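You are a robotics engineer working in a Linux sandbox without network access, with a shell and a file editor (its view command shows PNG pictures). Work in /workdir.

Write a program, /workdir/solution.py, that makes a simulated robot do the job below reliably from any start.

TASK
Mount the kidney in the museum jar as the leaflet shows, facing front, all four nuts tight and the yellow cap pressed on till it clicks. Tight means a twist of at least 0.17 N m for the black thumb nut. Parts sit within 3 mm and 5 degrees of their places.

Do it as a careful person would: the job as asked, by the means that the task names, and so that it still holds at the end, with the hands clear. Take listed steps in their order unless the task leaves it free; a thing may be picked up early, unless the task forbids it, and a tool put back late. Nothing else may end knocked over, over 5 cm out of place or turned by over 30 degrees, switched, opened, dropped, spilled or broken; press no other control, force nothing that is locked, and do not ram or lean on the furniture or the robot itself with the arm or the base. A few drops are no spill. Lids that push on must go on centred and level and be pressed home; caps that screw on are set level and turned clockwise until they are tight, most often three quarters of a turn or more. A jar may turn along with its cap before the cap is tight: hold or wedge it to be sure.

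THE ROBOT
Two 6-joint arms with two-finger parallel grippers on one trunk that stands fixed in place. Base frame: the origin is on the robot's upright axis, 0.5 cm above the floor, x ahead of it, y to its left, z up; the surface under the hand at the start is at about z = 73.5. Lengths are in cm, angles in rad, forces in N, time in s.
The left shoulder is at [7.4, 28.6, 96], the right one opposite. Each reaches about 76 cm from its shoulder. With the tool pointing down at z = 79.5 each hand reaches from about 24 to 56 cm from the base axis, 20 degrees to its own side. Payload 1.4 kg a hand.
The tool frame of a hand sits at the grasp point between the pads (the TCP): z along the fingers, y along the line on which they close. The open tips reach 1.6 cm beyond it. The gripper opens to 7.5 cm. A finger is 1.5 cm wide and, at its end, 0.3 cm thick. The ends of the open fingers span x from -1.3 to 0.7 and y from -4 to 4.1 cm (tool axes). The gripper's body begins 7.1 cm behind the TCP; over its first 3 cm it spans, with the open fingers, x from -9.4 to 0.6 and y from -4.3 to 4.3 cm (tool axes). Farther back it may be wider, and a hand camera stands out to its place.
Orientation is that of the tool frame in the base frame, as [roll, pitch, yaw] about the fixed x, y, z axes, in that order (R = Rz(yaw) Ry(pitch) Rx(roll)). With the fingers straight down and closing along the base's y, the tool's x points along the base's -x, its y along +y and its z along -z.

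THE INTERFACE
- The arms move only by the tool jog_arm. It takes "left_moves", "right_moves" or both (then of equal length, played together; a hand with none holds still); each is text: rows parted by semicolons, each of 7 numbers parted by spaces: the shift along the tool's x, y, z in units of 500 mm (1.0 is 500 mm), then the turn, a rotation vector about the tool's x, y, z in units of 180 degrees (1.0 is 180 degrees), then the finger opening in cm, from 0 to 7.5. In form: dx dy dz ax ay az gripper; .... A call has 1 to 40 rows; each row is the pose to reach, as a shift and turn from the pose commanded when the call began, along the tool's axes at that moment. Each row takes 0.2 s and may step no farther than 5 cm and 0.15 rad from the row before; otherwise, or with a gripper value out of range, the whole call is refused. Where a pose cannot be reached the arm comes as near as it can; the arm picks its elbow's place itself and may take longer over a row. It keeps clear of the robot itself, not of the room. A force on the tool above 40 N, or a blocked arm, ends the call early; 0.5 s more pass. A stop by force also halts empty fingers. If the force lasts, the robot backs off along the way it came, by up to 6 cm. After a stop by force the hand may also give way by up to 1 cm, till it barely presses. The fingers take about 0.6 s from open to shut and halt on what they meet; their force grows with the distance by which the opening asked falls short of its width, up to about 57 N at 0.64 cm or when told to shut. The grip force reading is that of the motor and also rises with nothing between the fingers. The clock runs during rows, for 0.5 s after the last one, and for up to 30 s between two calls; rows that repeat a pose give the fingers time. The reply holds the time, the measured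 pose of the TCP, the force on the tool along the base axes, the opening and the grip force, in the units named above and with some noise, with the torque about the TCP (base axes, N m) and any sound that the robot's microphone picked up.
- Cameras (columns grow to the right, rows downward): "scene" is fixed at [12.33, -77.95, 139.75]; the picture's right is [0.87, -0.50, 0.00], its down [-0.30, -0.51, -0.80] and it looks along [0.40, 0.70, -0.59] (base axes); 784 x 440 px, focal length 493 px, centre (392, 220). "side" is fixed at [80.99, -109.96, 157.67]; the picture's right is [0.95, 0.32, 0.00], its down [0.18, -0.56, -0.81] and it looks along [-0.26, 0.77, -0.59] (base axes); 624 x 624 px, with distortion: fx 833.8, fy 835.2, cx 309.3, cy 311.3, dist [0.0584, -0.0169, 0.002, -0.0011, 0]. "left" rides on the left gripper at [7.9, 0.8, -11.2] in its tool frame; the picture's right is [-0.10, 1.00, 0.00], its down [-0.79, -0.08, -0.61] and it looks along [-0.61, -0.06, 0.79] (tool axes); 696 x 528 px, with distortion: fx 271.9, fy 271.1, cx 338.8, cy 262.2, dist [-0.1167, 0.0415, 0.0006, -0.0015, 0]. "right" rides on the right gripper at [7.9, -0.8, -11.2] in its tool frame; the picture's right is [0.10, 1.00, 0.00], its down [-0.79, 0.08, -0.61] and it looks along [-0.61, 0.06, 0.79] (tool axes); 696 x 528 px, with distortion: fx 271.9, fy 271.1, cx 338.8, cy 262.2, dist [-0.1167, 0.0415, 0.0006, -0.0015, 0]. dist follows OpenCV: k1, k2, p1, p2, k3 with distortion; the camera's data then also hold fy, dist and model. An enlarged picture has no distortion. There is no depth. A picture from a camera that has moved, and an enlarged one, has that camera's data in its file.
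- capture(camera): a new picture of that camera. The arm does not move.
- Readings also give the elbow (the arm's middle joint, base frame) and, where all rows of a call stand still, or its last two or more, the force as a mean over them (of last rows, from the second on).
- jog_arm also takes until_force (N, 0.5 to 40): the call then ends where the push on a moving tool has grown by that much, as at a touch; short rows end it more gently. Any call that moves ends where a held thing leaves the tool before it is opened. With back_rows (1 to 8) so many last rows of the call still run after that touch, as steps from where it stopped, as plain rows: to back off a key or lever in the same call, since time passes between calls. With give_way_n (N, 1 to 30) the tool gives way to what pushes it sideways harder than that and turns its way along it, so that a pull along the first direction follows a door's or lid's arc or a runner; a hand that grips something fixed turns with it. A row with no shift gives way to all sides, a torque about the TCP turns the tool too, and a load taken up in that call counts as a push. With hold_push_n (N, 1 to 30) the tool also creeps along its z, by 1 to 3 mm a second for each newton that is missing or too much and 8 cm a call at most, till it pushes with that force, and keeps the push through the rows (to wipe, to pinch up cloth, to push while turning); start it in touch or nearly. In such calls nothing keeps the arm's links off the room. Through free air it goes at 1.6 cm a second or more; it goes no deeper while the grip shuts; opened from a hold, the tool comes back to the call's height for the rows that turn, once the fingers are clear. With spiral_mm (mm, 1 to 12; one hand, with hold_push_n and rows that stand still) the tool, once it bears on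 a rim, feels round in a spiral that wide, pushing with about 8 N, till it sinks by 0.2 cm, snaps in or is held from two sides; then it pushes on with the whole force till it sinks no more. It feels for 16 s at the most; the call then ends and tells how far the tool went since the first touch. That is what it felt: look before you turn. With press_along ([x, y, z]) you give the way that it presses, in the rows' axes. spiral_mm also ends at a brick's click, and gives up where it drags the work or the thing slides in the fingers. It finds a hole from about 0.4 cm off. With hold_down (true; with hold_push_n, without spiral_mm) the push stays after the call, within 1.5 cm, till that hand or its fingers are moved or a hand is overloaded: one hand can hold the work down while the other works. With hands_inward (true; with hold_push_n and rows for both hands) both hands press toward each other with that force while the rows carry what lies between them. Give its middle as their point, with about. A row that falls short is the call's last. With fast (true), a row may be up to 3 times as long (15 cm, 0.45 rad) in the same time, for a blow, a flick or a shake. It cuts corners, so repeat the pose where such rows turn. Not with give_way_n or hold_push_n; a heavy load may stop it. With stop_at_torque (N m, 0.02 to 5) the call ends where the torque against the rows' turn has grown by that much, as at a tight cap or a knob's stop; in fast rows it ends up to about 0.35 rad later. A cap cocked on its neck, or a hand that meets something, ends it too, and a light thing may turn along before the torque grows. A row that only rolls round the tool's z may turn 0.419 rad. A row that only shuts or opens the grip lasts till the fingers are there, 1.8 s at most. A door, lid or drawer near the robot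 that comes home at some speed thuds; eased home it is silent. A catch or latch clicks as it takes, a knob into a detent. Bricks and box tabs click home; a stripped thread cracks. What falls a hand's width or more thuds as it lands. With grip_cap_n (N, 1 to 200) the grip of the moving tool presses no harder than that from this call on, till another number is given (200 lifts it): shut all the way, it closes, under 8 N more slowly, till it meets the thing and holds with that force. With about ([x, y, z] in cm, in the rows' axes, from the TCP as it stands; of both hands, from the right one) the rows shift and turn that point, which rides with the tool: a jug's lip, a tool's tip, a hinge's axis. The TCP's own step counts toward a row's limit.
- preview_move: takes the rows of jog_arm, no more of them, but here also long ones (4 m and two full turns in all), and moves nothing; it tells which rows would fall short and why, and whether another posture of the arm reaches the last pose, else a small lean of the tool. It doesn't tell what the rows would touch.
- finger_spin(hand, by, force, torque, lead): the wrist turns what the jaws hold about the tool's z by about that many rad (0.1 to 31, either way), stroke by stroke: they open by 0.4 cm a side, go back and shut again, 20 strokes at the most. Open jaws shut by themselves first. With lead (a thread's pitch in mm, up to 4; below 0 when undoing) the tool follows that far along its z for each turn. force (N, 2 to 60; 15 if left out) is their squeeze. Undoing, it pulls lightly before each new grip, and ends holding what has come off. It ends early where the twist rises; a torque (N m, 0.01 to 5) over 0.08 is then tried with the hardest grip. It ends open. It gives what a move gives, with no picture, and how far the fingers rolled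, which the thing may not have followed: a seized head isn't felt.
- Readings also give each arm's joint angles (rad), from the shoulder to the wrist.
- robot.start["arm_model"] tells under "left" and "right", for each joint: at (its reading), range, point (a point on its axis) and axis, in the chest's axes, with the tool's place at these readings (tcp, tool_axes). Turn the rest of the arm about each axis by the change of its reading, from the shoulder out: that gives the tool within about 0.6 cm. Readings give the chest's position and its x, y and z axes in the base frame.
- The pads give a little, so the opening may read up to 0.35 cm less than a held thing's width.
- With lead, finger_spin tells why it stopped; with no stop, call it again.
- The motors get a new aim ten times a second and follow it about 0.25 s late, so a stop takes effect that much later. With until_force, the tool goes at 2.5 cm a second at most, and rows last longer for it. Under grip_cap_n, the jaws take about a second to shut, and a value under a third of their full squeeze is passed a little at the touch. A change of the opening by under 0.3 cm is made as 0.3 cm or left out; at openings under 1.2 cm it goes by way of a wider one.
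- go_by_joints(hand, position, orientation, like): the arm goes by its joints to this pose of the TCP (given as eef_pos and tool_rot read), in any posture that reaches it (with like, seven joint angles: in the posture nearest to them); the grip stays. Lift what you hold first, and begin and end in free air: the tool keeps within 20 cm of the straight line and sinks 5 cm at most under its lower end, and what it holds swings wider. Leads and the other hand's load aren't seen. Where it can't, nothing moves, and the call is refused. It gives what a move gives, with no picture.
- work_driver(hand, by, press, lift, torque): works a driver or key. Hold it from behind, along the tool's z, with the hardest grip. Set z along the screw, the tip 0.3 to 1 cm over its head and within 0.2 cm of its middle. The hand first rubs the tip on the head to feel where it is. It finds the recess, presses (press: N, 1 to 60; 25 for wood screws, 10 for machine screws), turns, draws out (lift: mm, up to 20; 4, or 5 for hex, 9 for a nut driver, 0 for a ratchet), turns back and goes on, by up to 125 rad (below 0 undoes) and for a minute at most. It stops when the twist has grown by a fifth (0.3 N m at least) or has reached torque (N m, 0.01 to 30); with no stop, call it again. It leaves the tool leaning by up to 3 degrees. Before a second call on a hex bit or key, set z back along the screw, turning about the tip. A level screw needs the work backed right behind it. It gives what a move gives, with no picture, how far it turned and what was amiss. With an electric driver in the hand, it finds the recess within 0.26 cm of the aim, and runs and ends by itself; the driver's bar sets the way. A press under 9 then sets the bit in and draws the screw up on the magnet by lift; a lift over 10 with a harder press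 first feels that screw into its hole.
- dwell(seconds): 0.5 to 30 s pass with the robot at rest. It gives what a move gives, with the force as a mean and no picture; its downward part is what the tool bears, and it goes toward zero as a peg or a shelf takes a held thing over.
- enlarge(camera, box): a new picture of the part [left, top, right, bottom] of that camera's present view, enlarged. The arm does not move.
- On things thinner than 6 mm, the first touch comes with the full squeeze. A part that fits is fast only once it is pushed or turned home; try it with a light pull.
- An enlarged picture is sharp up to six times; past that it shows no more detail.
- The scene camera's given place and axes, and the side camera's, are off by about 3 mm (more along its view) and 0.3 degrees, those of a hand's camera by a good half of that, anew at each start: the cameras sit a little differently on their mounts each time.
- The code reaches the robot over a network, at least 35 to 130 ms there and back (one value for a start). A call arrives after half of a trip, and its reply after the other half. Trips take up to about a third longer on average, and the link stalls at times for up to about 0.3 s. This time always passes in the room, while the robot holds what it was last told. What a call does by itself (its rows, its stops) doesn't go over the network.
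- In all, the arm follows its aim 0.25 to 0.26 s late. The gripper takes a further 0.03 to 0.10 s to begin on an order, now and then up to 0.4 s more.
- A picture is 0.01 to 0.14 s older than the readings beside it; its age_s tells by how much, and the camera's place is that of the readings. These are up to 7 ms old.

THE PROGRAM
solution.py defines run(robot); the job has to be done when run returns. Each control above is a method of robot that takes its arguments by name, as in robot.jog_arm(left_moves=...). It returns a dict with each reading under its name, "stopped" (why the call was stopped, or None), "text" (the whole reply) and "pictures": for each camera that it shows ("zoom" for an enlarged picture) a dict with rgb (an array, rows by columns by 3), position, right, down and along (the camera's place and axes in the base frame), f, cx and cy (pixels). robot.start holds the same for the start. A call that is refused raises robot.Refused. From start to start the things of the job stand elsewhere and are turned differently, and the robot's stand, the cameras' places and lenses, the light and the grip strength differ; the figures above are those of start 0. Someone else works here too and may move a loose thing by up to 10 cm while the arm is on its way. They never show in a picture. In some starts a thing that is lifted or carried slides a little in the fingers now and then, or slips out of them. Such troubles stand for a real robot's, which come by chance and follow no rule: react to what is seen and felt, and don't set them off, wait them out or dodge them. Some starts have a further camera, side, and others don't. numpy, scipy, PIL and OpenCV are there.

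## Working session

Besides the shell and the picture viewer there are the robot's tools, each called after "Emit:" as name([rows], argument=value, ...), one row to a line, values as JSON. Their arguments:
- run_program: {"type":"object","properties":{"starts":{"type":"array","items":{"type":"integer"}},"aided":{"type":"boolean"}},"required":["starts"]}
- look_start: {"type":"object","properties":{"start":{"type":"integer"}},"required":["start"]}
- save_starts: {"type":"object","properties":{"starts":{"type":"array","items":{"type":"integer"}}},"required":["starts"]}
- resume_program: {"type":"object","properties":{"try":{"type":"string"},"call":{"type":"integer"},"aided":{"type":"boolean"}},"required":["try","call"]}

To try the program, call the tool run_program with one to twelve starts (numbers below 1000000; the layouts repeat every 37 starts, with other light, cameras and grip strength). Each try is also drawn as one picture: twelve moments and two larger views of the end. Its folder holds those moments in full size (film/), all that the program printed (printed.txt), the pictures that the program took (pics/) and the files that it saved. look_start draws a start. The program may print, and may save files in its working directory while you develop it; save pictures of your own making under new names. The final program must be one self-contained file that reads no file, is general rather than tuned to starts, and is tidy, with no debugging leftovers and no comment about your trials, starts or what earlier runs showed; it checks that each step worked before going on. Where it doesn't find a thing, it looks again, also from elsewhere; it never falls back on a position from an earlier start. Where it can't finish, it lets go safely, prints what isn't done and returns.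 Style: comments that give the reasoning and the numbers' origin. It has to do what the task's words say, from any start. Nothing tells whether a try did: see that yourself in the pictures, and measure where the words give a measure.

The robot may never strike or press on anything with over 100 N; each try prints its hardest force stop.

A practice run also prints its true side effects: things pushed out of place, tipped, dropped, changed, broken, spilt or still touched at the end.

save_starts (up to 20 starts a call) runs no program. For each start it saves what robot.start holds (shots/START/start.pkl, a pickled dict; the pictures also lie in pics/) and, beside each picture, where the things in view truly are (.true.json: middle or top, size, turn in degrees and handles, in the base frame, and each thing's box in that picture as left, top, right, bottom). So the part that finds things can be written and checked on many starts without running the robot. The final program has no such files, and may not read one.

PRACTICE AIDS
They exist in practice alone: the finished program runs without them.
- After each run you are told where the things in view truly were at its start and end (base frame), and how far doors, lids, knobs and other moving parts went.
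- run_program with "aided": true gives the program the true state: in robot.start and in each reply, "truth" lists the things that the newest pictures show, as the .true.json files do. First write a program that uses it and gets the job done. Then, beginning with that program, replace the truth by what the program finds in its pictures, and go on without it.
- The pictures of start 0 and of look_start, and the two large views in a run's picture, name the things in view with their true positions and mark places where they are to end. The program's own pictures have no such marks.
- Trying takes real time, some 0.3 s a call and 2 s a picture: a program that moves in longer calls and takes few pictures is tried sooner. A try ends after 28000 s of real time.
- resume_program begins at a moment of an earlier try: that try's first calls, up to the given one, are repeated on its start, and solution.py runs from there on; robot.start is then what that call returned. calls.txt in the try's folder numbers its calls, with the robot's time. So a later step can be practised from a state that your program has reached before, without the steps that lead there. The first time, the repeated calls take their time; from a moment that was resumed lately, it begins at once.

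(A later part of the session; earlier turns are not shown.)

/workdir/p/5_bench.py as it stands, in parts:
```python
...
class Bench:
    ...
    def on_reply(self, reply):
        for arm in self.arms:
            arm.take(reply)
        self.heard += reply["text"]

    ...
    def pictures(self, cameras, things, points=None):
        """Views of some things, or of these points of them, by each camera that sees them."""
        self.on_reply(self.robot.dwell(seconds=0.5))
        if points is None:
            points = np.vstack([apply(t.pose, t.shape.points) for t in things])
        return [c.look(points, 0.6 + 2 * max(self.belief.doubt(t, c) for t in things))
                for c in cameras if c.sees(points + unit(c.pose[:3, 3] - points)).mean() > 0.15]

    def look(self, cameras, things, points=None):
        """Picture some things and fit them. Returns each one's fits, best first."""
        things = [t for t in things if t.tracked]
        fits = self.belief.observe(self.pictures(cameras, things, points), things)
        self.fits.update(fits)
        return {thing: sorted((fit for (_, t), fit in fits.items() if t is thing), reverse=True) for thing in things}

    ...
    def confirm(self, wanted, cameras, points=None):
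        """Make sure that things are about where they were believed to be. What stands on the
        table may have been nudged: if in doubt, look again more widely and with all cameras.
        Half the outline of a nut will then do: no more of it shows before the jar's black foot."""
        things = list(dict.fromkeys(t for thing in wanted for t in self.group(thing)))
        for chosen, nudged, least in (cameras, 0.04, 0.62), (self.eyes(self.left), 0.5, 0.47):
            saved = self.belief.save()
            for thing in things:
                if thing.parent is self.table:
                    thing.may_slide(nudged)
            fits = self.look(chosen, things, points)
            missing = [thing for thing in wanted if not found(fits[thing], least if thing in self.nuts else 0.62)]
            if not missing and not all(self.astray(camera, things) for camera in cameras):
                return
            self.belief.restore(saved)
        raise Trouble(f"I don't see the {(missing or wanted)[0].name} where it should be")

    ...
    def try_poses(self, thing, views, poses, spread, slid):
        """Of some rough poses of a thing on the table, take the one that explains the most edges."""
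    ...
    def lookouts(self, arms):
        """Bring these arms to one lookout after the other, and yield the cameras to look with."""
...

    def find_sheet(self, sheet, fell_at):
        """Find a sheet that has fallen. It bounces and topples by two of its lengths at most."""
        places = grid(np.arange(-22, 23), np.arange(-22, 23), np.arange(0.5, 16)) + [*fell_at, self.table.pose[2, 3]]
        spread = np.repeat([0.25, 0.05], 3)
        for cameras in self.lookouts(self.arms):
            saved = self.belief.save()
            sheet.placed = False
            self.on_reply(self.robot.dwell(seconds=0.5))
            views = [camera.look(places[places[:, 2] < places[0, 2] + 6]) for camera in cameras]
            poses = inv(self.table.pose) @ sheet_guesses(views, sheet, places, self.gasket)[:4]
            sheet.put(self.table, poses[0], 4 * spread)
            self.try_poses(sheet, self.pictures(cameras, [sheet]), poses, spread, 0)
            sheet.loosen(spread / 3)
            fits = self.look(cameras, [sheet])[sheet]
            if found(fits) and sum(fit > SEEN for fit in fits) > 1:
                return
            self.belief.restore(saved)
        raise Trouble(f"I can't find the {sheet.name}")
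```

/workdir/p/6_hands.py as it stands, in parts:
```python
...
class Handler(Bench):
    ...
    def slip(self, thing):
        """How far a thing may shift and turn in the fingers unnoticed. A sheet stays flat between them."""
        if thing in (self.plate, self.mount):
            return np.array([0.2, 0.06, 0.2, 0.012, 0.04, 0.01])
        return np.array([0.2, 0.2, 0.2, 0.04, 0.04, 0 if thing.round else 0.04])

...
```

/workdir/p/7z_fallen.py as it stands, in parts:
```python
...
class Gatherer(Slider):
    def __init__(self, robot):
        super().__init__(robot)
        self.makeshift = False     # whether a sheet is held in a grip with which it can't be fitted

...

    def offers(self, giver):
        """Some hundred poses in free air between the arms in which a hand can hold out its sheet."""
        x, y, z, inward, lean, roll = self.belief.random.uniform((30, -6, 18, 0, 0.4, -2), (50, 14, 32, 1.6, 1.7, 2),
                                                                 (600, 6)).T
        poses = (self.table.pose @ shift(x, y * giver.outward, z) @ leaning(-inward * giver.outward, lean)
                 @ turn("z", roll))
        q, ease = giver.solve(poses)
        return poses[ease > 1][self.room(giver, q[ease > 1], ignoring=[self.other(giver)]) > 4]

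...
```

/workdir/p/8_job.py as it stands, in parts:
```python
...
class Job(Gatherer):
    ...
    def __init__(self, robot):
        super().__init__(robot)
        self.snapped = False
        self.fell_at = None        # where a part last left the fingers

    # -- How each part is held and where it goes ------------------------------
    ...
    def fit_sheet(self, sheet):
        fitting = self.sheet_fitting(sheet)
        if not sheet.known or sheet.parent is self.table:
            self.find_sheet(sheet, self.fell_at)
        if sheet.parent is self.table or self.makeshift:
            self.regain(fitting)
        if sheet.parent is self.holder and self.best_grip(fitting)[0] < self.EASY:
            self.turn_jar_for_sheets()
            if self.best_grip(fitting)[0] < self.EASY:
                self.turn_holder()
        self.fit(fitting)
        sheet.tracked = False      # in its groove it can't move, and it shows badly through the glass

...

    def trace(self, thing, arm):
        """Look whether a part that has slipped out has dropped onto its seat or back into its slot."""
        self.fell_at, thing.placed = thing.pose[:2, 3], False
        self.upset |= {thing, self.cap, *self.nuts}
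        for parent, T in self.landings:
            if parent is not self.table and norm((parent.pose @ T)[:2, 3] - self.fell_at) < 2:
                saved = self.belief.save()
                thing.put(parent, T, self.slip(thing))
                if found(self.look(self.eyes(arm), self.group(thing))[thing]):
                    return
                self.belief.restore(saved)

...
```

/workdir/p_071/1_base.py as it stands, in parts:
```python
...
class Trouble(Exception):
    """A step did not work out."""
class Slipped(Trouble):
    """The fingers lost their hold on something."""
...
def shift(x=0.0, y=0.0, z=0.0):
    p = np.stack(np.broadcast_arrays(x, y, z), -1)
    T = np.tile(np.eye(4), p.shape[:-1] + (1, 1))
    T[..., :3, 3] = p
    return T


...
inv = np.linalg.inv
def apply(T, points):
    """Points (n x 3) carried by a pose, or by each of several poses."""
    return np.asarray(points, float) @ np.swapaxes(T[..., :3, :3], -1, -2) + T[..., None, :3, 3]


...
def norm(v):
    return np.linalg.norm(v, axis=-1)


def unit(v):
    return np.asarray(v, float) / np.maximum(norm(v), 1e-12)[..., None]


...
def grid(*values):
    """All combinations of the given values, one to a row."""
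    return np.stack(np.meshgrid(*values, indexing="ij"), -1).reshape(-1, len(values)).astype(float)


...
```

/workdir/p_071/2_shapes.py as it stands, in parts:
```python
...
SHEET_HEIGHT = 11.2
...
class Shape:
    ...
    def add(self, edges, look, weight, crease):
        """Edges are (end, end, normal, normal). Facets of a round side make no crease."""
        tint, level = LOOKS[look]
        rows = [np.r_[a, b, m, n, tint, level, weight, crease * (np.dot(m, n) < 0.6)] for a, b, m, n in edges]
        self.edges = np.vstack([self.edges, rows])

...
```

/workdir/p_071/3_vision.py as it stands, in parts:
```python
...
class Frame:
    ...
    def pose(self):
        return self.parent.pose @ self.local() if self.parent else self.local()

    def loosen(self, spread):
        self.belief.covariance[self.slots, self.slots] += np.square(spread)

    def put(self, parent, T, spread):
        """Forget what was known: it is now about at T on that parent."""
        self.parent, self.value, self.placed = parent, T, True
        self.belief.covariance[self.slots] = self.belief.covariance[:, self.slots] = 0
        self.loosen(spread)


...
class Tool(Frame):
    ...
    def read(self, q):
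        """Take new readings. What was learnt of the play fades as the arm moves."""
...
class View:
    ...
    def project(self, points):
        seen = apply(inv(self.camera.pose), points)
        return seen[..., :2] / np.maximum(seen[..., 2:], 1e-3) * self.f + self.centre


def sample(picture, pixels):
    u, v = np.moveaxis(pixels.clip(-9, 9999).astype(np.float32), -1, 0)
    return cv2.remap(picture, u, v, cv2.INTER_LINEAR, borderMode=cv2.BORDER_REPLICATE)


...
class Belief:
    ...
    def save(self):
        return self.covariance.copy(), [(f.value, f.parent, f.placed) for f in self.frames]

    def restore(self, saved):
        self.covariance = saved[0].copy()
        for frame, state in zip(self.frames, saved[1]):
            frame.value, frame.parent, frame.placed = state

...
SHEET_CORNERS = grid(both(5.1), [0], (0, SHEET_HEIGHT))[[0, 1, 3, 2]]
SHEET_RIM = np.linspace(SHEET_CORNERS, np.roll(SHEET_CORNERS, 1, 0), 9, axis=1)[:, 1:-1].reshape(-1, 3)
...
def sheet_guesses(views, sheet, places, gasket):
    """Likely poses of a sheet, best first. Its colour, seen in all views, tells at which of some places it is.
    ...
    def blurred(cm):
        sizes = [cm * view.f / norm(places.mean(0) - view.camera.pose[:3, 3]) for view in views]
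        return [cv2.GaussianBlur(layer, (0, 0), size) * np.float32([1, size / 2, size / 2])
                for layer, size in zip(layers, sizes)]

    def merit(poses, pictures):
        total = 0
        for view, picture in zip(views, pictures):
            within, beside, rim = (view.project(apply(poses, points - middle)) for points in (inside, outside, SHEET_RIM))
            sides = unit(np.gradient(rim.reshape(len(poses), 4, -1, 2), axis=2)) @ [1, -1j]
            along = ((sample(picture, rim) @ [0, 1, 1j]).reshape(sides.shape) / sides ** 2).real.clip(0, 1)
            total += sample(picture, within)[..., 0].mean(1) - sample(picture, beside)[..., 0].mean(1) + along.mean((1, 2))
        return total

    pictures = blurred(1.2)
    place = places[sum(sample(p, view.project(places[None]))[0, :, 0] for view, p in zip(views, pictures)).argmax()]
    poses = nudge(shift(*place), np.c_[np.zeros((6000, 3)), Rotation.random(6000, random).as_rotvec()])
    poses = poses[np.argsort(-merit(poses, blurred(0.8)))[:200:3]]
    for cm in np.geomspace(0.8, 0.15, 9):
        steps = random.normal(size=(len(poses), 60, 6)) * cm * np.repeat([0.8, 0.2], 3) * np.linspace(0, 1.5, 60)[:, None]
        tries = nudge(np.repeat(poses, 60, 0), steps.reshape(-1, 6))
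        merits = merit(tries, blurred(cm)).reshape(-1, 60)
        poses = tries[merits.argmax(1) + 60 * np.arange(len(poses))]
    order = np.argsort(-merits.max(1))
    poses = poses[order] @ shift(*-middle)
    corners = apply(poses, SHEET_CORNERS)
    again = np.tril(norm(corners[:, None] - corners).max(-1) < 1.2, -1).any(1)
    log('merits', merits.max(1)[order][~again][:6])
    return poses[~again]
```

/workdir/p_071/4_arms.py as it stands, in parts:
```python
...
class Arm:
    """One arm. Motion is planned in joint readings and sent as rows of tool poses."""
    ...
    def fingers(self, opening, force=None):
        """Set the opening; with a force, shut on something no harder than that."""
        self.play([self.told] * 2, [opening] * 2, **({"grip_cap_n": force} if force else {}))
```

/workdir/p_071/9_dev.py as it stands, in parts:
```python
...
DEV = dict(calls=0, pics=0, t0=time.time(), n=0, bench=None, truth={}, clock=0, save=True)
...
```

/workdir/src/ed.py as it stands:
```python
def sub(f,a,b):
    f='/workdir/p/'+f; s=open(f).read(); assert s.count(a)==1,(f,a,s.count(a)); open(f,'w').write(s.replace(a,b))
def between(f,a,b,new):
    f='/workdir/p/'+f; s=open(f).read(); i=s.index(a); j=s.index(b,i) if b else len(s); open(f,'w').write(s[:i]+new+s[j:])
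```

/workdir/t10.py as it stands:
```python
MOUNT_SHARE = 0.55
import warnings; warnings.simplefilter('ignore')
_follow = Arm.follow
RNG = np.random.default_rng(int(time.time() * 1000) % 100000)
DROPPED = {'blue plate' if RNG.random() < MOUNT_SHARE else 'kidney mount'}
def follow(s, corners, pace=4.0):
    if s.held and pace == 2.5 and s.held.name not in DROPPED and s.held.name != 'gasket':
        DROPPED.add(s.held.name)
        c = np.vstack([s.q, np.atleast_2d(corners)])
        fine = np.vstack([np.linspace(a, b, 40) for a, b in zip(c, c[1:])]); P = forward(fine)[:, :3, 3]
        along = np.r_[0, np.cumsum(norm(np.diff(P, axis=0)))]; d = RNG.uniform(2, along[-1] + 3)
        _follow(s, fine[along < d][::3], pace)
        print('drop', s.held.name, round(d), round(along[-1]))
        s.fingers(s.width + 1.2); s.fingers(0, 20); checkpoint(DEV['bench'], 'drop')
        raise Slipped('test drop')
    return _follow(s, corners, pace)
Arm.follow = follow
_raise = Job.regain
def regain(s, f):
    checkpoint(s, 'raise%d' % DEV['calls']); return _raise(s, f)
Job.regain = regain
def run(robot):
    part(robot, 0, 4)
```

```bash
cd /workdir && python3 - <<'E'
import sys; sys.path.insert(0,'src')
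from ed import *
between('5_bench.py','\n    def find_sheet(',None,'\n\n')
sub('7z_fallen.py','    def offers(self','''    def find_sheet(self, sheet, seat):
        """Find a sheet that has fallen, into its groove or anywhere else. It bounces and topples by
        two of its lengths or so. Of so many lies some fit one picture by chance, but not all."""
        places = apply(self.table.pose @ shift(*self.fell_at), grid(range(-22, 23), range(-22, 23), range(1, 21)))
        spread = np.repeat([0.25, 0.05], 3)
        for cameras in self.lookouts(self.arms):
            saved = self.belief.save()
            sheet.placed = False
            self.on_reply(self.robot.dwell(seconds=0.5))
            views = [camera.look(places[places[:, 2] < places[0, 2] + 6]) for camera in cameras]
            poses = inv(self.table.pose) @ [*sheet_guesses(views, sheet, places, self.gasket)[:4], self.jar.pose @ seat]
            sheet.put(self.table, poses[0], 4 * spread)
            self.try_poses(sheet, self.pictures(cameras, [sheet]), poses, spread, 0)
            sheet.loosen(spread / 3)
            fits = self.look(cameras, [sheet])[sheet]
            if len(fits) > 1 and np.mean(fits) > 0.52:
                x, y, z = apply(inv(self.jar.pose @ seat) @ sheet.pose, SHEET_CORNERS).T
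                if abs(x).max() < 5.6 and abs(y).max() < 0.4:
                    sheet.put(self.jar, shift(z=z.mean() - SHEET_HEIGHT / 2) @ seat, self.slip(sheet))
                return
            self.belief.restore(saved)
        raise Trouble(f"I can't find the {sheet.name}")

    def offers(self''')
sub('7z_fallen.py','''        self.makeshift = False ''','''        self.fell_at = None        # where a part last left the fingers
        self.makeshift = False ''')
sub('8_job.py','''        self.fell_at = None        # where a part last left the fingers\n''','')
sub('8_job.py','self.find_sheet(sheet, self.fell_at)','self.find_sheet(sheet, fitting.seats[0])')
between('8_job.py','    def trace(self','                saved = self.belief.save()','''    def trace(self, thing, arm):
        """Look whether a part that has slipped out has dropped onto its seat. A sheet in the jar
        shows too badly for that from here."""
        self.fell_at, self.makeshift, thing.placed = thing.pose[:2, 3], False, False
        self.upset |= {thing, self.cap, *self.nuts}
        for parent, T in self.landings * (thing not in (self.plate, self.mount)):
            if parent is self.jar and norm((parent.pose @ T)[:2, 3] - self.fell_at) < 2:
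''')
between('3_vision.py','        total = 0\n        for view, picture in zip(views, pictures):','    pictures = blurred(1.2)','''        total = 0
        for view, picture in zip(views, pictures):
            within, beside, rim = (view.project(apply(poses, marks - middle)) for marks in (inside, outside, SHEET_RIM))
            sides = unit(np.gradient(rim.reshape(len(poses), 4, -1, 2), axis=2)) @ [1, -1j]
            along = ((sample(picture, rim) @ [0, 1, 1j]).reshape(sides.shape) / sides ** 2).real.clip(0, 1)
            colour = sample(picture, within)[..., 0].mean(1) - sample(picture, beside)[..., 0].mean(1)
            total += colour + along.mean((1, 2))
        return total

''')
sub('3_vision.py','''        steps = random.normal(size=(len(poses), 60, 6)) * cm * np.repeat([0.8, 0.2], 3) * np.linspace(0, 1.5, 60)[:, None]
''','''        steps = random.normal(size=(len(poses), 60, 6)) * np.linspace(0, cm * np.repeat([1.2, 0.3], 3), 60)
''')
s=open('t10.py').read()
s=s.replace('d = RNG.uniform(2, along[-1] + 3)','d = RNG.uniform(2, along[-1] + 8)')
s=s.replace('Arm.follow = follow','''Arm.follow = follow
_kick = Arm.kick
LATE = RNG.random() < 0.25
def kick(s, T, force=(0, 0, 0)):
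    b = DEV['bench']
    if s.held and s.held.name not in DROPPED and norm((s.held.pose - b.jar.pose)[:3, 3]) < 11:
        DROPPED.add(s.held.name); print('late drop', s.held.name)
        s.fingers(s.width + 0.65); s.fingers(0, 20); raise Slipped('test drop')
    return _kick(s, T, force)
Arm.kick = kick''').replace("if s.held and pace == 2.5 and","if not LATE and s.held and pace == 2.5 and")
open('t10.py','w').write(s)
E
./mk t10.py; awk 'length>120 && !/^ *log\(/ {print FILENAME": "FNR}' p/[1-8]*.py; python3 -m pyflakes --version 2>&1 | head -1
```

```text
python3.13: No module named pyflakes
```

Emit:
run_program(starts=[0,2,4,6,8,10,12,14,16,18,20,22])

```text
start 0: the program crashed; ended at 240 s after 225 calls; force stops 0; side effects: none; picture: runs/074_start0/film.png
truly, at the start (base frame, cm): blue backing plate middle [73.2, 9.0, 79.9], turned -118.0 degrees; kidney mount middle [67.0, 12.3, 79.9], turned -118.0 degrees; red fibre gasket middle [43.6, 21.0, 75.1], turned -111.0 degrees; clear jar lid middle [54.9, -39.5, 74.9], turned 77.0 degrees; black thumb nut middle [39.3, -16.7, 74.2], turned 158.0 degrees; black thumb nut middle [35.1, -21.5, 74.2], turned 26.0 degrees; black thumb nut middle [45.5, -19.0, 74.2], turned -27.0 degrees; black thumb nut middle [44.5, -24.4, 74.2], turned 146.0 degrees; yellow filler cap middle [35.7, -38.6, 74.3], turned -18.0 degrees; museum jar middle [50.3, -6.7, 81.8], turned -96.0 degrees; gasket rest middle [43.6, 21.0, 74.2], turned -111.0 degrees
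truly, at the end (base frame, cm): blue backing plate middle [52.2, -7.0, 81.3], turned -96.0 degrees; kidney mount middle [41.8, 20.8, 75.4], turned -175.0 degrees; red fibre gasket middle [42.5, 21.4, 75.1], turned -110.0 degrees; clear jar lid middle [54.9, -39.5, 74.9], turned 77.0 degrees; black thumb nut middle [39.3, -16.7, 74.2], turned 158.0 degrees; black thumb nut middle [35.1, -21.5, 74.2], turned 26.0 degrees; black thumb nut middle [45.5, -19.0, 74.2], turned -27.0 degrees; black thumb nut middle [44.5, -24.4, 74.2], turned 146.0 degrees; yellow filler cap middle [35.7, -38.6, 74.3], turned -18.0 degrees; gasket rest middle [43.6, 21.0, 74.2], turned -111.0 degrees; museum jar middle [50.3, -6.7, 81.8], turned -96.0 degrees
drop kidney mount 14 49
Mishap: test drop
Traceback (most recent call last):
  File "solution.py", line 2736, in run
    part(robot, 0, 4)
    ~~~~^^^^^^^^^^^^^
  File "solution.py", line 2701, in part
    if not b.attempt(step): print('FAILED', name); break
           ~~~~~~~~~^^^^^^
  File "solution.py", line 2692, in attempt
    return _attempt(s, step)
  File "solution.py", line 2536, in attempt
    step()
    ~~~~^^
  File "solution.py", line 2478, in <lambda>
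    yield "the kidney mount in the front groove", lambda: self.fit_sheet(self.mount)
                                                          ~~~~~~~~~~~~~~^^^^^^^^^^^^
  File "solution.py", line 2324, in fit_sheet
    self.find_sheet(sheet, fitting.seats[0])
    ~~~~~~~~~~~~~~~^^^^^^^^^^^^^^^^^^^^^^^^^
  File "solution.py", line 2081, in find_sheet
    poses = inv(self.table.pose) @ [*sheet_guesses(views, sheet, places, self.gasket)[:4], self.jar.pose @ seat]
                                     ~~~~~~~~~~~~~^^^^^^^^^^^^^^^^^^^^^^^^^^^^^^^^^^^
  File "solution.py", line 957, in sheet_guesses
    place = places[sum(sample(p, view.project(places[None]))[0, :, 0] for view, p in zip(views, pictures)).argmax()]
                   ~~~^^^^^^^^^^^^^^^^^^^^^^^^^^^^^^^^^^^^^^^^^^^^^^^^^^^^^^^^^^^^^^^^^^^^^^^^^^^^^^^^^^^^
  File "solution.py", line 957, in <genexpr>
    place = places[sum(sample(p, view.project(places[None]))[0, :, 0] for view, p in zip(views, pictures)).argmax()]
                       ~~~~~~^^^^^^^^^^^^^^^^^^^^^^^^^^^^^^^
  File "solution.py", line 557, in sample
    return cv2.remap(picture, u, v, cv2.INTER_LINEAR, borderMode=cv2.BORDER_REPLICATE)
           ~~~~~~~~~^^^^^^^^^^^^^^^^^^^^^^^^^^^^^^^^^^^^^^^^^^^^^^^^^^^^^^^^^^^^^^^^^^
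cv2.error: OpenCV(4.12.0) /io/opencv/modules/imgproc/src/imgwarp.cpp:1713: error: (-215:Assertion failed) dst.cols < SHRT_MAX && dst.rows < SHRT_MAX && src.cols < SHRT_MAX && src.rows < SHRT_MAX in function 'remap'

start 2: the program crashed; ended at 132 s after 122 calls; force stops 0; side effects: none; picture: runs/074_start2/film.png
truly, at the start (base frame, cm): blue backing plate middle [64.3, 24.2, 79.4], turned -83.0 degrees; kidney mount middle [57.3, 23.4, 79.4], turned -83.0 degrees; red fibre gasket middle [40.3, 19.0, 74.6], turned -92.0 degrees; clear jar lid middle [62.9, -30.3, 74.4], turned -54.0 degrees; black thumb nut middle [42.1, -4.7, 73.7], turned 30.0 degrees; black thumb nut middle [35.4, -24.3, 73.7], turned -110.0 degrees; black thumb nut middle [50.9, -17.0, 73.7], turned -13.0 degrees; black thumb nut middle [43.4, -12.8, 73.7], turned -28.0 degrees; yellow filler cap middle [42.7, -28.0, 73.8], turned -36.0 degrees; gasket rest middle [40.3, 19.0, 73.7], turned -92.0 degrees; museum jar middle [54.3, -0.4, 81.4], turned -90.0 degrees; plate holder middle [60.7, 23.8, 74.7], turned -83.0 degrees; molar tooth middle [60.4, -59.7, 76.3], turned -90.0 degrees
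truly, at the end (base frame, cm): blue backing plate middle [56.2, -0.4, 89.5], turned -89.0 degrees; kidney mount middle [57.0, 22.2, 79.4], turned -72.0 degrees; red fibre gasket middle [40.3, 19.0, 74.6], turned -92.0 degrees; clear jar lid middle [62.9, -30.3, 74.4], turned -54.0 degrees; black thumb nut middle [42.1, -4.7, 73.7], turned 30.0 degrees; black thumb nut middle [35.4, -24.3, 73.7], turned -110.0 degrees; black thumb nut middle [50.9, -17.0, 73.7], turned -13.0 degrees; black thumb nut middle [43.4, -12.8, 73.7], turned -28.0 degrees; yellow filler cap middle [42.7, -28.0, 73.8], turned -36.0 degrees; gasket rest middle [40.3, 19.0, 73.7], turned -92.0 degrees
drop blue plate 47 44
Mishap: test drop
Traceback (most recent call last):
  File "solution.py", line 2736, in run
    part(robot, 0, 4)
    ~~~~^^^^^^^^^^^^^
  File "solution.py", line 2701, in part
    if not b.attempt(step): print('FAILED', name); break
           ~~~~~~~~~^^^^^^
  File "solution.py", line 2692, in attempt
    return _attempt(s, step)
  File "solution.py", line 2536, in attempt
    step()
    ~~~~^^
  File "solution.py", line 2477, in <lambda>
    yield "the blue plate in the rear groove", lambda: self.fit_sheet(self.plate)
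                                                       ~~~~~~~~~~~~~~^^^^^^^^^^^^
  File "solution.py", line 2324, in fit_sheet
    self.find_sheet(sheet, fitting.seats[0])
    ~~~~~~~~~~~~~~~^^^^^^^^^^^^^^^^^^^^^^^^^
  File "solution.py", line 2081, in find_sheet
    poses = inv(self.table.pose) @ [*sheet_guesses(views, sheet, places, self.gasket)[:4], self.jar.pose @ seat]
                                     ~~~~~~~~~~~~~^^^^^^^^^^^^^^^^^^^^^^^^^^^^^^^^^^^
  File "solution.py", line 957, in sheet_guesses
    place = places[sum(sample(p, view.project(places[None]))[0, :, 0] for view, p in zip(views, pictures)).argmax()]
                   ~~~^^^^^^^^^^^^^^^^^^^^^^^^^^^^^^^^^^^^^^^^^^^^^^^^^^^^^^^^^^^^^^^^^^^^^^^^^^^^^^^^^^^^
  File "solution.py", line 957, in <genexpr>
    place = places[sum(sample(p, view.project(places[None]))[0, :, 0] for view, p in zip(views, pictures)).argmax()]
                       ~~~~~~^^^^^^^^^^^^^^^^^^^^^^^^^^^^^^^
  File "solution.py", line 557, in sample
    return cv2.remap(picture, u, v, cv2.INTER_LINEAR, borderMode=cv2.BORDER_REPLICATE)
           ~~~~~~~~~^^^^^^^^^^^^^^^^^^^^^^^^^^^^^^^^^^^^^^^^^^^^^^^^^^^^^^^^^^^^^^^^^^
cv2.error: OpenCV(4.12.0) /io/opencv/modules/imgproc/src/imgwarp.cpp:1713: error: (-215:Assertion failed) dst.cols < SHRT_MAX && dst.rows < SHRT_MAX && src.cols < SHRT_MAX && src.rows < SHRT_MAX in function 'remap'

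start 4: the program crashed; ended at 258 s after 217 calls; force stops 0; side effects: none; picture: runs/074_start4/film.png
truly, at the start (base frame, cm): blue backing plate middle [64.5, 33.5, 80.6], turned -89.0 degrees; kidney mount middle [57.4, 33.4, 80.6], turned -89.0 degrees; red fibre gasket middle [39.6, 35.5, 75.8], turned -43.0 degrees; clear jar lid middle [60.5, -10.9, 75.6], turned -92.0 degrees; black thumb nut middle [39.5, -3.1, 74.9], turned 3.0 degrees; black thumb nut middle [35.7, -12.3, 74.9], turned 26.0 degrees; black thumb nut middle [48.3, -7.5, 74.9], turned 14.0 degrees; black thumb nut middle [41.2, -9.3, 74.9], turned 32.0 degrees; yellow filler cap middle [40.1, -17.1, 75.0], turned 80.0 degrees; museum jar middle [51.3, 9.1, 82.6], turned -75.0 degrees; gasket rest middle [39.6, 35.5, 74.9], turned -43.0 degrees; plate holder middle [60.9, 33.5, 75.9], turned -89.0 degrees
truly, at the end (base frame, cm): blue backing plate middle [53.2, 9.5, 82.0], turned -75.0 degrees; kidney mount middle [50.7, 8.9, 82.0], turned -75.0 degrees; red fibre gasket middle [39.6, 35.5, 75.8], turned -43.0 degrees; clear jar lid middle [60.5, -10.9, 75.6], turned -92.0 degrees; black thumb nut middle [39.5, -3.1, 74.9], turned 3.0 degrees; black thumb nut middle [35.7, -12.3, 74.9], turned 26.0 degrees; black thumb nut middle [48.3, -7.5, 74.9], turned 14.0 degrees; black thumb nut middle [41.2, -9.3, 74.9], turned 32.0 degrees; yellow filler cap middle [40.1, -17.1, 75.0], turned 80.0 degrees; gasket rest middle [39.6, 35.5, 74.9], turned -43.0 degrees; museum jar middle [51.3, 9.0, 82.6], turned -75.0 degrees
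late drop kidney mount
Mishap: test drop
Traceback (most recent call last):
  File "solution.py", line 2736, in run
    part(robot, 0, 4)
    ~~~~^^^^^^^^^^^^^
  File "solution.py", line 2701, in part
    if not b.attempt(step): print('FAILED', name); break
           ~~~~~~~~~^^^^^^
  File "solution.py", line 2692, in attempt
    return _attempt(s, step)
  File "solution.py", line 2536, in attempt
    step()
    ~~~~^^
  File "solution.py", line 2478, in <lambda>
    yield "the kidney mount in the front groove", lambda: self.fit_sheet(self.mount)
                                                          ~~~~~~~~~~~~~~^^^^^^^^^^^^
  File "solution.py", line 2324, in fit_sheet
    self.find_sheet(sheet, fitting.seats[0])
    ~~~~~~~~~~~~~~~^^^^^^^^^^^^^^^^^^^^^^^^^
  File "solution.py", line 2081, in find_sheet
    poses = inv(self.table.pose) @ [*sheet_guesses(views, sheet, places, self.gasket)[:4], self.jar.pose @ seat]
                                     ~~~~~~~~~~~~~^^^^^^^^^^^^^^^^^^^^^^^^^^^^^^^^^^^
  File "solution.py", line 957, in sheet_guesses
    place = places[sum(sample(p, view.project(places[None]))[0, :, 0] for view, p in zip(views, pictures)).argmax()]
                   ~~~^^^^^^^^^^^^^^^^^^^^^^^^^^^^^^^^^^^^^^^^^^^^^^^^^^^^^^^^^^^^^^^^^^^^^^^^^^^^^^^^^^^^
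  File "solution.py", line 957, in <genexpr>
    place = places[sum(sample(p, view.project(places[None]))[0, :, 0] for view, p in zip(views, pictures)).argmax()]
                       ~~~~~~^^^^^^^^^^^^^^^^^^^^^^^^^^^^^^^
  File "solution.py", line 557, in sample
    return cv2.remap(picture, u, v, cv2.INTER_LINEAR, borderMode=cv2.BORDER_REPLICATE)
           ~~~~~~~~~^^^^^^^^^^^^^^^^^^^^^^^^^^^^^^^^^^^^^^^^^^^^^^^^^^^^^^^^^^^^^^^^^^
cv2.error: OpenCV(4.12.0) /io/opencv/modules/imgproc/src/imgwarp.cpp:1713: error: (-215:Assertion failed) dst.cols < SHRT_MAX && dst.rows < SHRT_MAX && src.cols < SHRT_MAX && src.rows < SHRT_MAX in function 'remap'

start 6: the program crashed; ended at 178 s after 164 calls; force stops 0; side effects: none; picture: runs/074_start6/film.png
truly, at the start (base frame, cm): blue backing plate middle [70.9, 27.8, 80.3], turned -88.0 degrees; kidney mount middle [63.8, 27.6, 80.3], turned -88.0 degrees; red fibre gasket middle [48.0, 32.0, 75.5], turned -72.0 degrees; clear jar lid middle [59.3, -14.0, 75.3], turned -98.0 degrees; black thumb nut middle [38.3, -8.7, 74.6], turned 0.0 degrees; black thumb nut middle [41.7, -15.2, 74.6], turned -18.0 degrees; black thumb nut middle [40.2, 2.7, 74.6], turned -66.0 degrees; black thumb nut middle [45.4, -4.9, 74.6], turned 8.0 degrees; yellow filler cap middle [40.2, -22.4, 74.7], turned 103.0 degrees; gasket rest middle [48.0, 32.0, 74.6], turned -72.0 degrees; museum jar middle [55.9, 9.0, 82.2], turned -90.0 degrees; plate holder middle [67.3, 27.7, 75.6], turned -88.0 degrees
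truly, at the end (base frame, cm): blue backing plate middle [57.8, 9.0, 81.7], turned -90.0 degrees; kidney mount middle [62.4, 25.0, 80.3], turned -57.0 degrees; red fibre gasket middle [48.0, 32.0, 75.5], turned -72.0 degrees; clear jar lid middle [59.3, -14.0, 75.3], turned -98.0 degrees; black thumb nut middle [38.3, -8.7, 74.6], turned 0.0 degrees; black thumb nut middle [41.7, -15.2, 74.6], turned -18.0 degrees; black thumb nut middle [40.2, 2.7, 74.6], turned -66.0 degrees; black thumb nut middle [45.4, -4.9, 74.6], turned 8.0 degrees; yellow filler cap middle [40.2, -22.4, 74.7], turned 103.0 degrees; gasket rest middle [48.0, 32.0, 74.6], turned -72.0 degrees; museum jar middle [55.9, 9.0, 82.2], turned -90.0 degrees
late drop blue plate
Mishap: test drop
Traceback (most recent call last):
  File "solution.py", line 2736, in run
    part(robot, 0, 4)
    ~~~~^^^^^^^^^^^^^
  File "solution.py", line 2701, in part
    if not b.attempt(step): print('FAILED', name); break
           ~~~~~~~~~^^^^^^
  File "solution.py", line 2692, in attempt
    return _attempt(s, step)
  File "solution.py", line 2536, in attempt
    step()
    ~~~~^^
  File "solution.py", line 2477, in <lambda>
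    yield "the blue plate in the rear groove", lambda: self.fit_sheet(self.plate)
                                                       ~~~~~~~~~~~~~~^^^^^^^^^^^^
  File "solution.py", line 2324, in fit_sheet
    self.find_sheet(sheet, fitting.seats[0])
    ~~~~~~~~~~~~~~~^^^^^^^^^^^^^^^^^^^^^^^^^
  File "solution.py", line 2081, in find_sheet
    poses = inv(self.table.pose) @ [*sheet_guesses(views, sheet, places, self.gasket)[:4], self.jar.pose @ seat]
                                     ~~~~~~~~~~~~~^^^^^^^^^^^^^^^^^^^^^^^^^^^^^^^^^^^
  File "solution.py", line 957, in sheet_guesses
    place = places[sum(sample(p, view.project(places[None]))[0, :, 0] for view, p in zip(views, pictures)).argmax()]
                   ~~~^^^^^^^^^^^^^^^^^^^^^^^^^^^^^^^^^^^^^^^^^^^^^^^^^^^^^^^^^^^^^^^^^^^^^^^^^^^^^^^^^^^^
  File "solution.py", line 957, in <genexpr>
    place = places[sum(sample(p, view.project(places[None]))[0, :, 0] for view, p in zip(views, pictures)).argmax()]
                       ~~~~~~^^^^^^^^^^^^^^^^^^^^^^^^^^^^^^^
  File "solution.py", line 557, in sample
    return cv2.remap(picture, u, v, cv2.INTER_LINEAR, borderMode=cv2.BORDER_REPLICATE)
           ~~~~~~~~~^^^^^^^^^^^^^^^^^^^^^^^^^^^^^^^^^^^^^^^^^^^^^^^^^^^^^^^^^^^^^^^^^^
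cv2.error: OpenCV(4.12.0) /io/opencv/modules/imgproc/src/imgwarp.cpp:1713: error: (-215:Assertion failed) dst.cols < SHRT_MAX && dst.rows < SHRT_MAX && src.cols < SHRT_MAX && src.rows < SHRT_MAX in function 'remap'

start 8: the program crashed; ended at 199 s after 184 calls; force stops 0; side effects: none; picture: runs/074_start8/film.png
truly, at the start (base frame, cm): blue backing plate middle [78.3, 15.1, 80.2], turned -123.0 degrees; kidney mount middle [72.4, 18.9, 80.2], turned -123.0 degrees; red fibre gasket middle [53.7, 22.7, 75.4], turned -71.0 degrees; clear jar lid middle [66.0, -27.1, 75.3], turned 146.0 degrees; black thumb nut middle [47.2, -15.0, 74.5], turned 40.0 degrees; black thumb nut middle [45.0, -22.9, 74.5], turned -2.0 degrees; black thumb nut middle [50.8, -21.3, 74.5], turned -1.0 degrees; black thumb nut middle [46.1, -27.2, 74.5], turned -1.0 degrees; yellow filler cap middle [51.2, -47.4, 74.6], turned -131.0 degrees; gasket rest middle [53.7, 22.7, 74.5], turned -71.0 degrees
truly, at the end (base frame, cm): blue backing plate middle [82.1, 21.5, 75.8], turned -97.0 degrees; kidney mount middle [71.3, 15.0, 80.2], turned -55.0 degrees; red fibre gasket middle [53.7, 22.7, 75.4], turned -71.0 degrees; clear jar lid middle [66.0, -27.1, 75.3], turned 146.0 degrees; black thumb nut middle [47.2, -15.0, 74.5], turned 40.0 degrees; black thumb nut middle [45.0, -22.9, 74.5], turned -2.0 degrees; black thumb nut middle [50.8, -21.3, 74.5], turned -1.0 degrees; black thumb nut middle [46.1, -27.2, 74.5], turned -1.0 degrees; yellow filler cap middle [51.2, -47.4, 74.6], turned -131.0 degrees; gasket rest middle [53.7, 22.7, 74.5], turned -71.0 degrees
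drop blue plate 12 45
Mishap: test drop
Traceback (most recent call last):
  File "solution.py", line 2736, in run
    part(robot, 0, 4)
    ~~~~^^^^^^^^^^^^^
  File "solution.py", line 2701, in part
    if not b.attempt(step): print('FAILED', name); break
           ~~~~~~~~~^^^^^^
  File "solution.py", line 2692, in attempt
    return _attempt(s, step)
  File "solution.py", line 2536, in attempt
    step()
    ~~~~^^
  File "solution.py", line 2477, in <lambda>
    yield "the blue plate in the rear groove", lambda: self.fit_sheet(self.plate)
                                                       ~~~~~~~~~~~~~~^^^^^^^^^^^^
  File "solution.py", line 2324, in fit_sheet
    self.find_sheet(sheet, fitting.seats[0])
    ~~~~~~~~~~~~~~~^^^^^^^^^^^^^^^^^^^^^^^^^
  File "solution.py", line 2081, in find_sheet
    poses = inv(self.table.pose) @ [*sheet_guesses(views, sheet, places, self.gasket)[:4], self.jar.pose @ seat]
                                     ~~~~~~~~~~~~~^^^^^^^^^^^^^^^^^^^^^^^^^^^^^^^^^^^
  File "solution.py", line 957, in sheet_guesses
    place = places[sum(sample(p, view.project(places[None]))[0, :, 0] for view, p in zip(views, pictures)).argmax()]
                   ~~~^^^^^^^^^^^^^^^^^^^^^^^^^^^^^^^^^^^^^^^^^^^^^^^^^^^^^^^^^^^^^^^^^^^^^^^^^^^^^^^^^^^^
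  File "solution.py", line 957, in <genexpr>
    place = places[sum(sample(p, view.project(places[None]))[0, :, 0] for view, p in zip(views, pictures)).argmax()]
                       ~~~~~~^^^^^^^^^^^^^^^^^^^^^^^^^^^^^^^
  File "solution.py", line 557, in sample
    return cv2.remap(picture, u, v, cv2.INTER_LINEAR, borderMode=cv2.BORDER_REPLICATE)
           ~~~~~~~~~^^^^^^^^^^^^^^^^^^^^^^^^^^^^^^^^^^^^^^^^^^^^^^^^^^^^^^^^^^^^^^^^^^
cv2.error: OpenCV(4.12.0) /io/opencv/modules/imgproc/src/imgwarp.cpp:1713: error: (-215:Assertion failed) dst.cols < SHRT_MAX && dst.rows < SHRT_MAX && src.cols < SHRT_MAX && src.rows < SHRT_MAX in function 'remap'

start 10: the program crashed; ended at 195 s after 188 calls; force stops 0; side effects: none; picture: runs/074_start10/film.png
truly, at the start (base frame, cm): blue backing plate middle [70.3, 21.1, 79.4], turned -73.0 degrees; kidney mount middle [63.6, 19.0, 79.4], turned -73.0 degrees; red fibre gasket middle [38.1, 22.7, 74.6], turned -81.0 degrees; clear jar lid middle [54.9, -21.2, 74.5], turned -77.0 degrees; black thumb nut middle [37.0, -16.3, 73.7], turned 81.0 degrees; black thumb nut middle [42.1, -9.0, 73.7], turned 19.0 degrees; black thumb nut middle [36.9, -3.7, 73.7], turned 60.0 degrees; black thumb nut middle [43.8, -15.5, 73.7], turned 7.0 degrees; yellow filler cap middle [38.9, -29.3, 73.8], turned -84.0 degrees; museum jar middle [52.3, 1.3, 81.4], turned -92.0 degrees; gasket rest middle [38.1, 22.7, 73.7], turned -81.0 degrees
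truly, at the end (base frame, cm): blue backing plate middle [54.2, 1.1, 80.8], turned -92.0 degrees; kidney mount middle [50.1, 21.3, 74.0], turned -159.0 degrees; red fibre gasket middle [37.9, 22.6, 74.6], turned -80.0 degrees; clear jar lid middle [54.9, -21.2, 74.5], turned -77.0 degrees; black thumb nut middle [37.0, -16.3, 73.7], turned 81.0 degrees; black thumb nut middle [42.1, -9.0, 73.7], turned 19.0 degrees; black thumb nut middle [36.9, -3.7, 73.7], turned 60.0 degrees; black thumb nut middle [43.8, -15.5, 73.7], turned 7.0 degrees; yellow filler cap middle [38.9, -29.3, 73.8], turned -84.0 degrees; gasket rest middle [38.1, 22.7, 73.7], turned -81.0 degrees
drop kidney mount 23 44
Mishap: test drop
Traceback (most recent call last):
  File "solution.py", line 2736, in run
    part(robot, 0, 4)
    ~~~~^^^^^^^^^^^^^
  File "solution.py", line 2701, in part
    if not b.attempt(step): print('FAILED', name); break
           ~~~~~~~~~^^^^^^
  File "solution.py", line 2692, in attempt
    return _attempt(s, step)
  File "solution.py", line 2536, in attempt
    step()
    ~~~~^^
  File "solution.py", line 2478, in <lambda>
    yield "the kidney mount in the front groove", lambda: self.fit_sheet(self.mount)
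                                                          ~~~~~~~~~~~~~~^^^^^^^^^^^^
  File "solution.py", line 2324, in fit_sheet
    self.find_sheet(sheet, fitting.seats[0])
    ~~~~~~~~~~~~~~~^^^^^^^^^^^^^^^^^^^^^^^^^
  File "solution.py", line 2081, in find_sheet
    poses = inv(self.table.pose) @ [*sheet_guesses(views, sheet, places, self.gasket)[:4], self.jar.pose @ seat]
                                     ~~~~~~~~~~~~~^^^^^^^^^^^^^^^^^^^^^^^^^^^^^^^^^^^
  File "solution.py", line 957, in sheet_guesses
    place = places[sum(sample(p, view.project(places[None]))[0, :, 0] for view, p in zip(views, pictures)).argmax()]
                   ~~~^^^^^^^^^^^^^^^^^^^^^^^^^^^^^^^^^^^^^^^^^^^^^^^^^^^^^^^^^^^^^^^^^^^^^^^^^^^^^^^^^^^^
  File "solution.py", line 957, in <genexpr>
    place = places[sum(sample(p, view.project(places[None]))[0, :, 0] for view, p in zip(views, pictures)).argmax()]
                       ~~~~~~^^^^^^^^^^^^^^^^^^^^^^^^^^^^^^^
  File "solution.py", line 557, in sample
    return cv2.remap(picture, u, v, cv2.INTER_LINEAR, borderMode=cv2.BORDER_REPLICATE)
           ~~~~~~~~~^^^^^^^^^^^^^^^^^^^^^^^^^^^^^^^^^^^^^^^^^^^^^^^^^^^^^^^^^^^^^^^^^^
cv2.error: OpenCV(4.12.0) /io/opencv/modules/imgproc/src/imgwarp.cpp:1713: error: (-215:Assertion failed) dst.cols < SHRT_MAX && dst.rows < SHRT_MAX && src.cols < SHRT_MAX && src.rows < SHRT_MAX in function 'remap'

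start 12: the program crashed; ended at 271 s after 258 calls; force stops 0; side effects: none; picture: runs/074_start12/film.png
truly, at the start (base frame, cm): blue backing plate middle [67.2, 10.8, 79.7], turned -82.0 degrees; kidney mount middle [60.2, 9.9, 79.7], turned -82.0 degrees; red fibre gasket middle [41.3, 19.0, 74.9], turned -108.0 degrees; clear jar lid middle [47.4, -32.7, 74.7], turned 79.0 degrees; black thumb nut middle [30.9, -13.2, 74.0], turned -36.0 degrees; black thumb nut middle [34.8, -19.4, 74.0], turned 64.0 degrees; black thumb nut middle [39.6, -18.9, 74.0], turned 159.0 degrees; black thumb nut middle [37.5, -25.9, 74.0], turned -46.0 degrees; yellow filler cap middle [33.0, -38.9, 74.1], turned -37.0 degrees; museum jar middle [50.8, -7.3, 81.7], turned -102.0 degrees; gasket rest middle [41.3, 19.0, 74.0], turned -108.0 degrees
truly, at the end (base frame, cm): blue backing plate middle [51.6, -7.4, 81.1], turned -90.0 degrees; kidney mount middle [49.1, -7.3, 81.1], turned -90.0 degrees; red fibre gasket middle [41.3, 19.0, 74.9], turned -108.0 degrees; clear jar lid middle [47.4, -32.7, 74.7], turned 79.0 degrees; black thumb nut middle [30.9, -13.2, 74.0], turned -36.0 degrees; black thumb nut middle [34.8, -19.4, 74.0], turned 64.0 degrees; black thumb nut middle [39.6, -18.9, 74.0], turned 159.0 degrees; black thumb nut middle [37.5, -25.9, 74.0], turned -46.0 degrees; yellow filler cap middle [33.0, -38.9, 74.1], turned -37.0 degrees; gasket rest middle [41.3, 19.0, 74.0], turned -108.0 degrees; museum jar middle [49.7, -7.3, 81.7], turned -90.0 degrees
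late drop kidney mount
Mishap: test drop
Traceback (most recent call last):
  File "solution.py", line 2736, in run
    part(robot, 0, 4)
    ~~~~^^^^^^^^^^^^^
  File "solution.py", line 2701, in part
    if not b.attempt(step): print('FAILED', name); break
           ~~~~~~~~~^^^^^^
  File "solution.py", line 2692, in attempt
    return _attempt(s, step)
  File "solution.py", line 2536, in attempt
    step()
    ~~~~^^
  File "solution.py", line 2478, in <lambda>
    yield "the kidney mount in the front groove", lambda: self.fit_sheet(self.mount)
                                                          ~~~~~~~~~~~~~~^^^^^^^^^^^^
  File "solution.py", line 2324, in fit_sheet
    self.find_sheet(sheet, fitting.seats[0])
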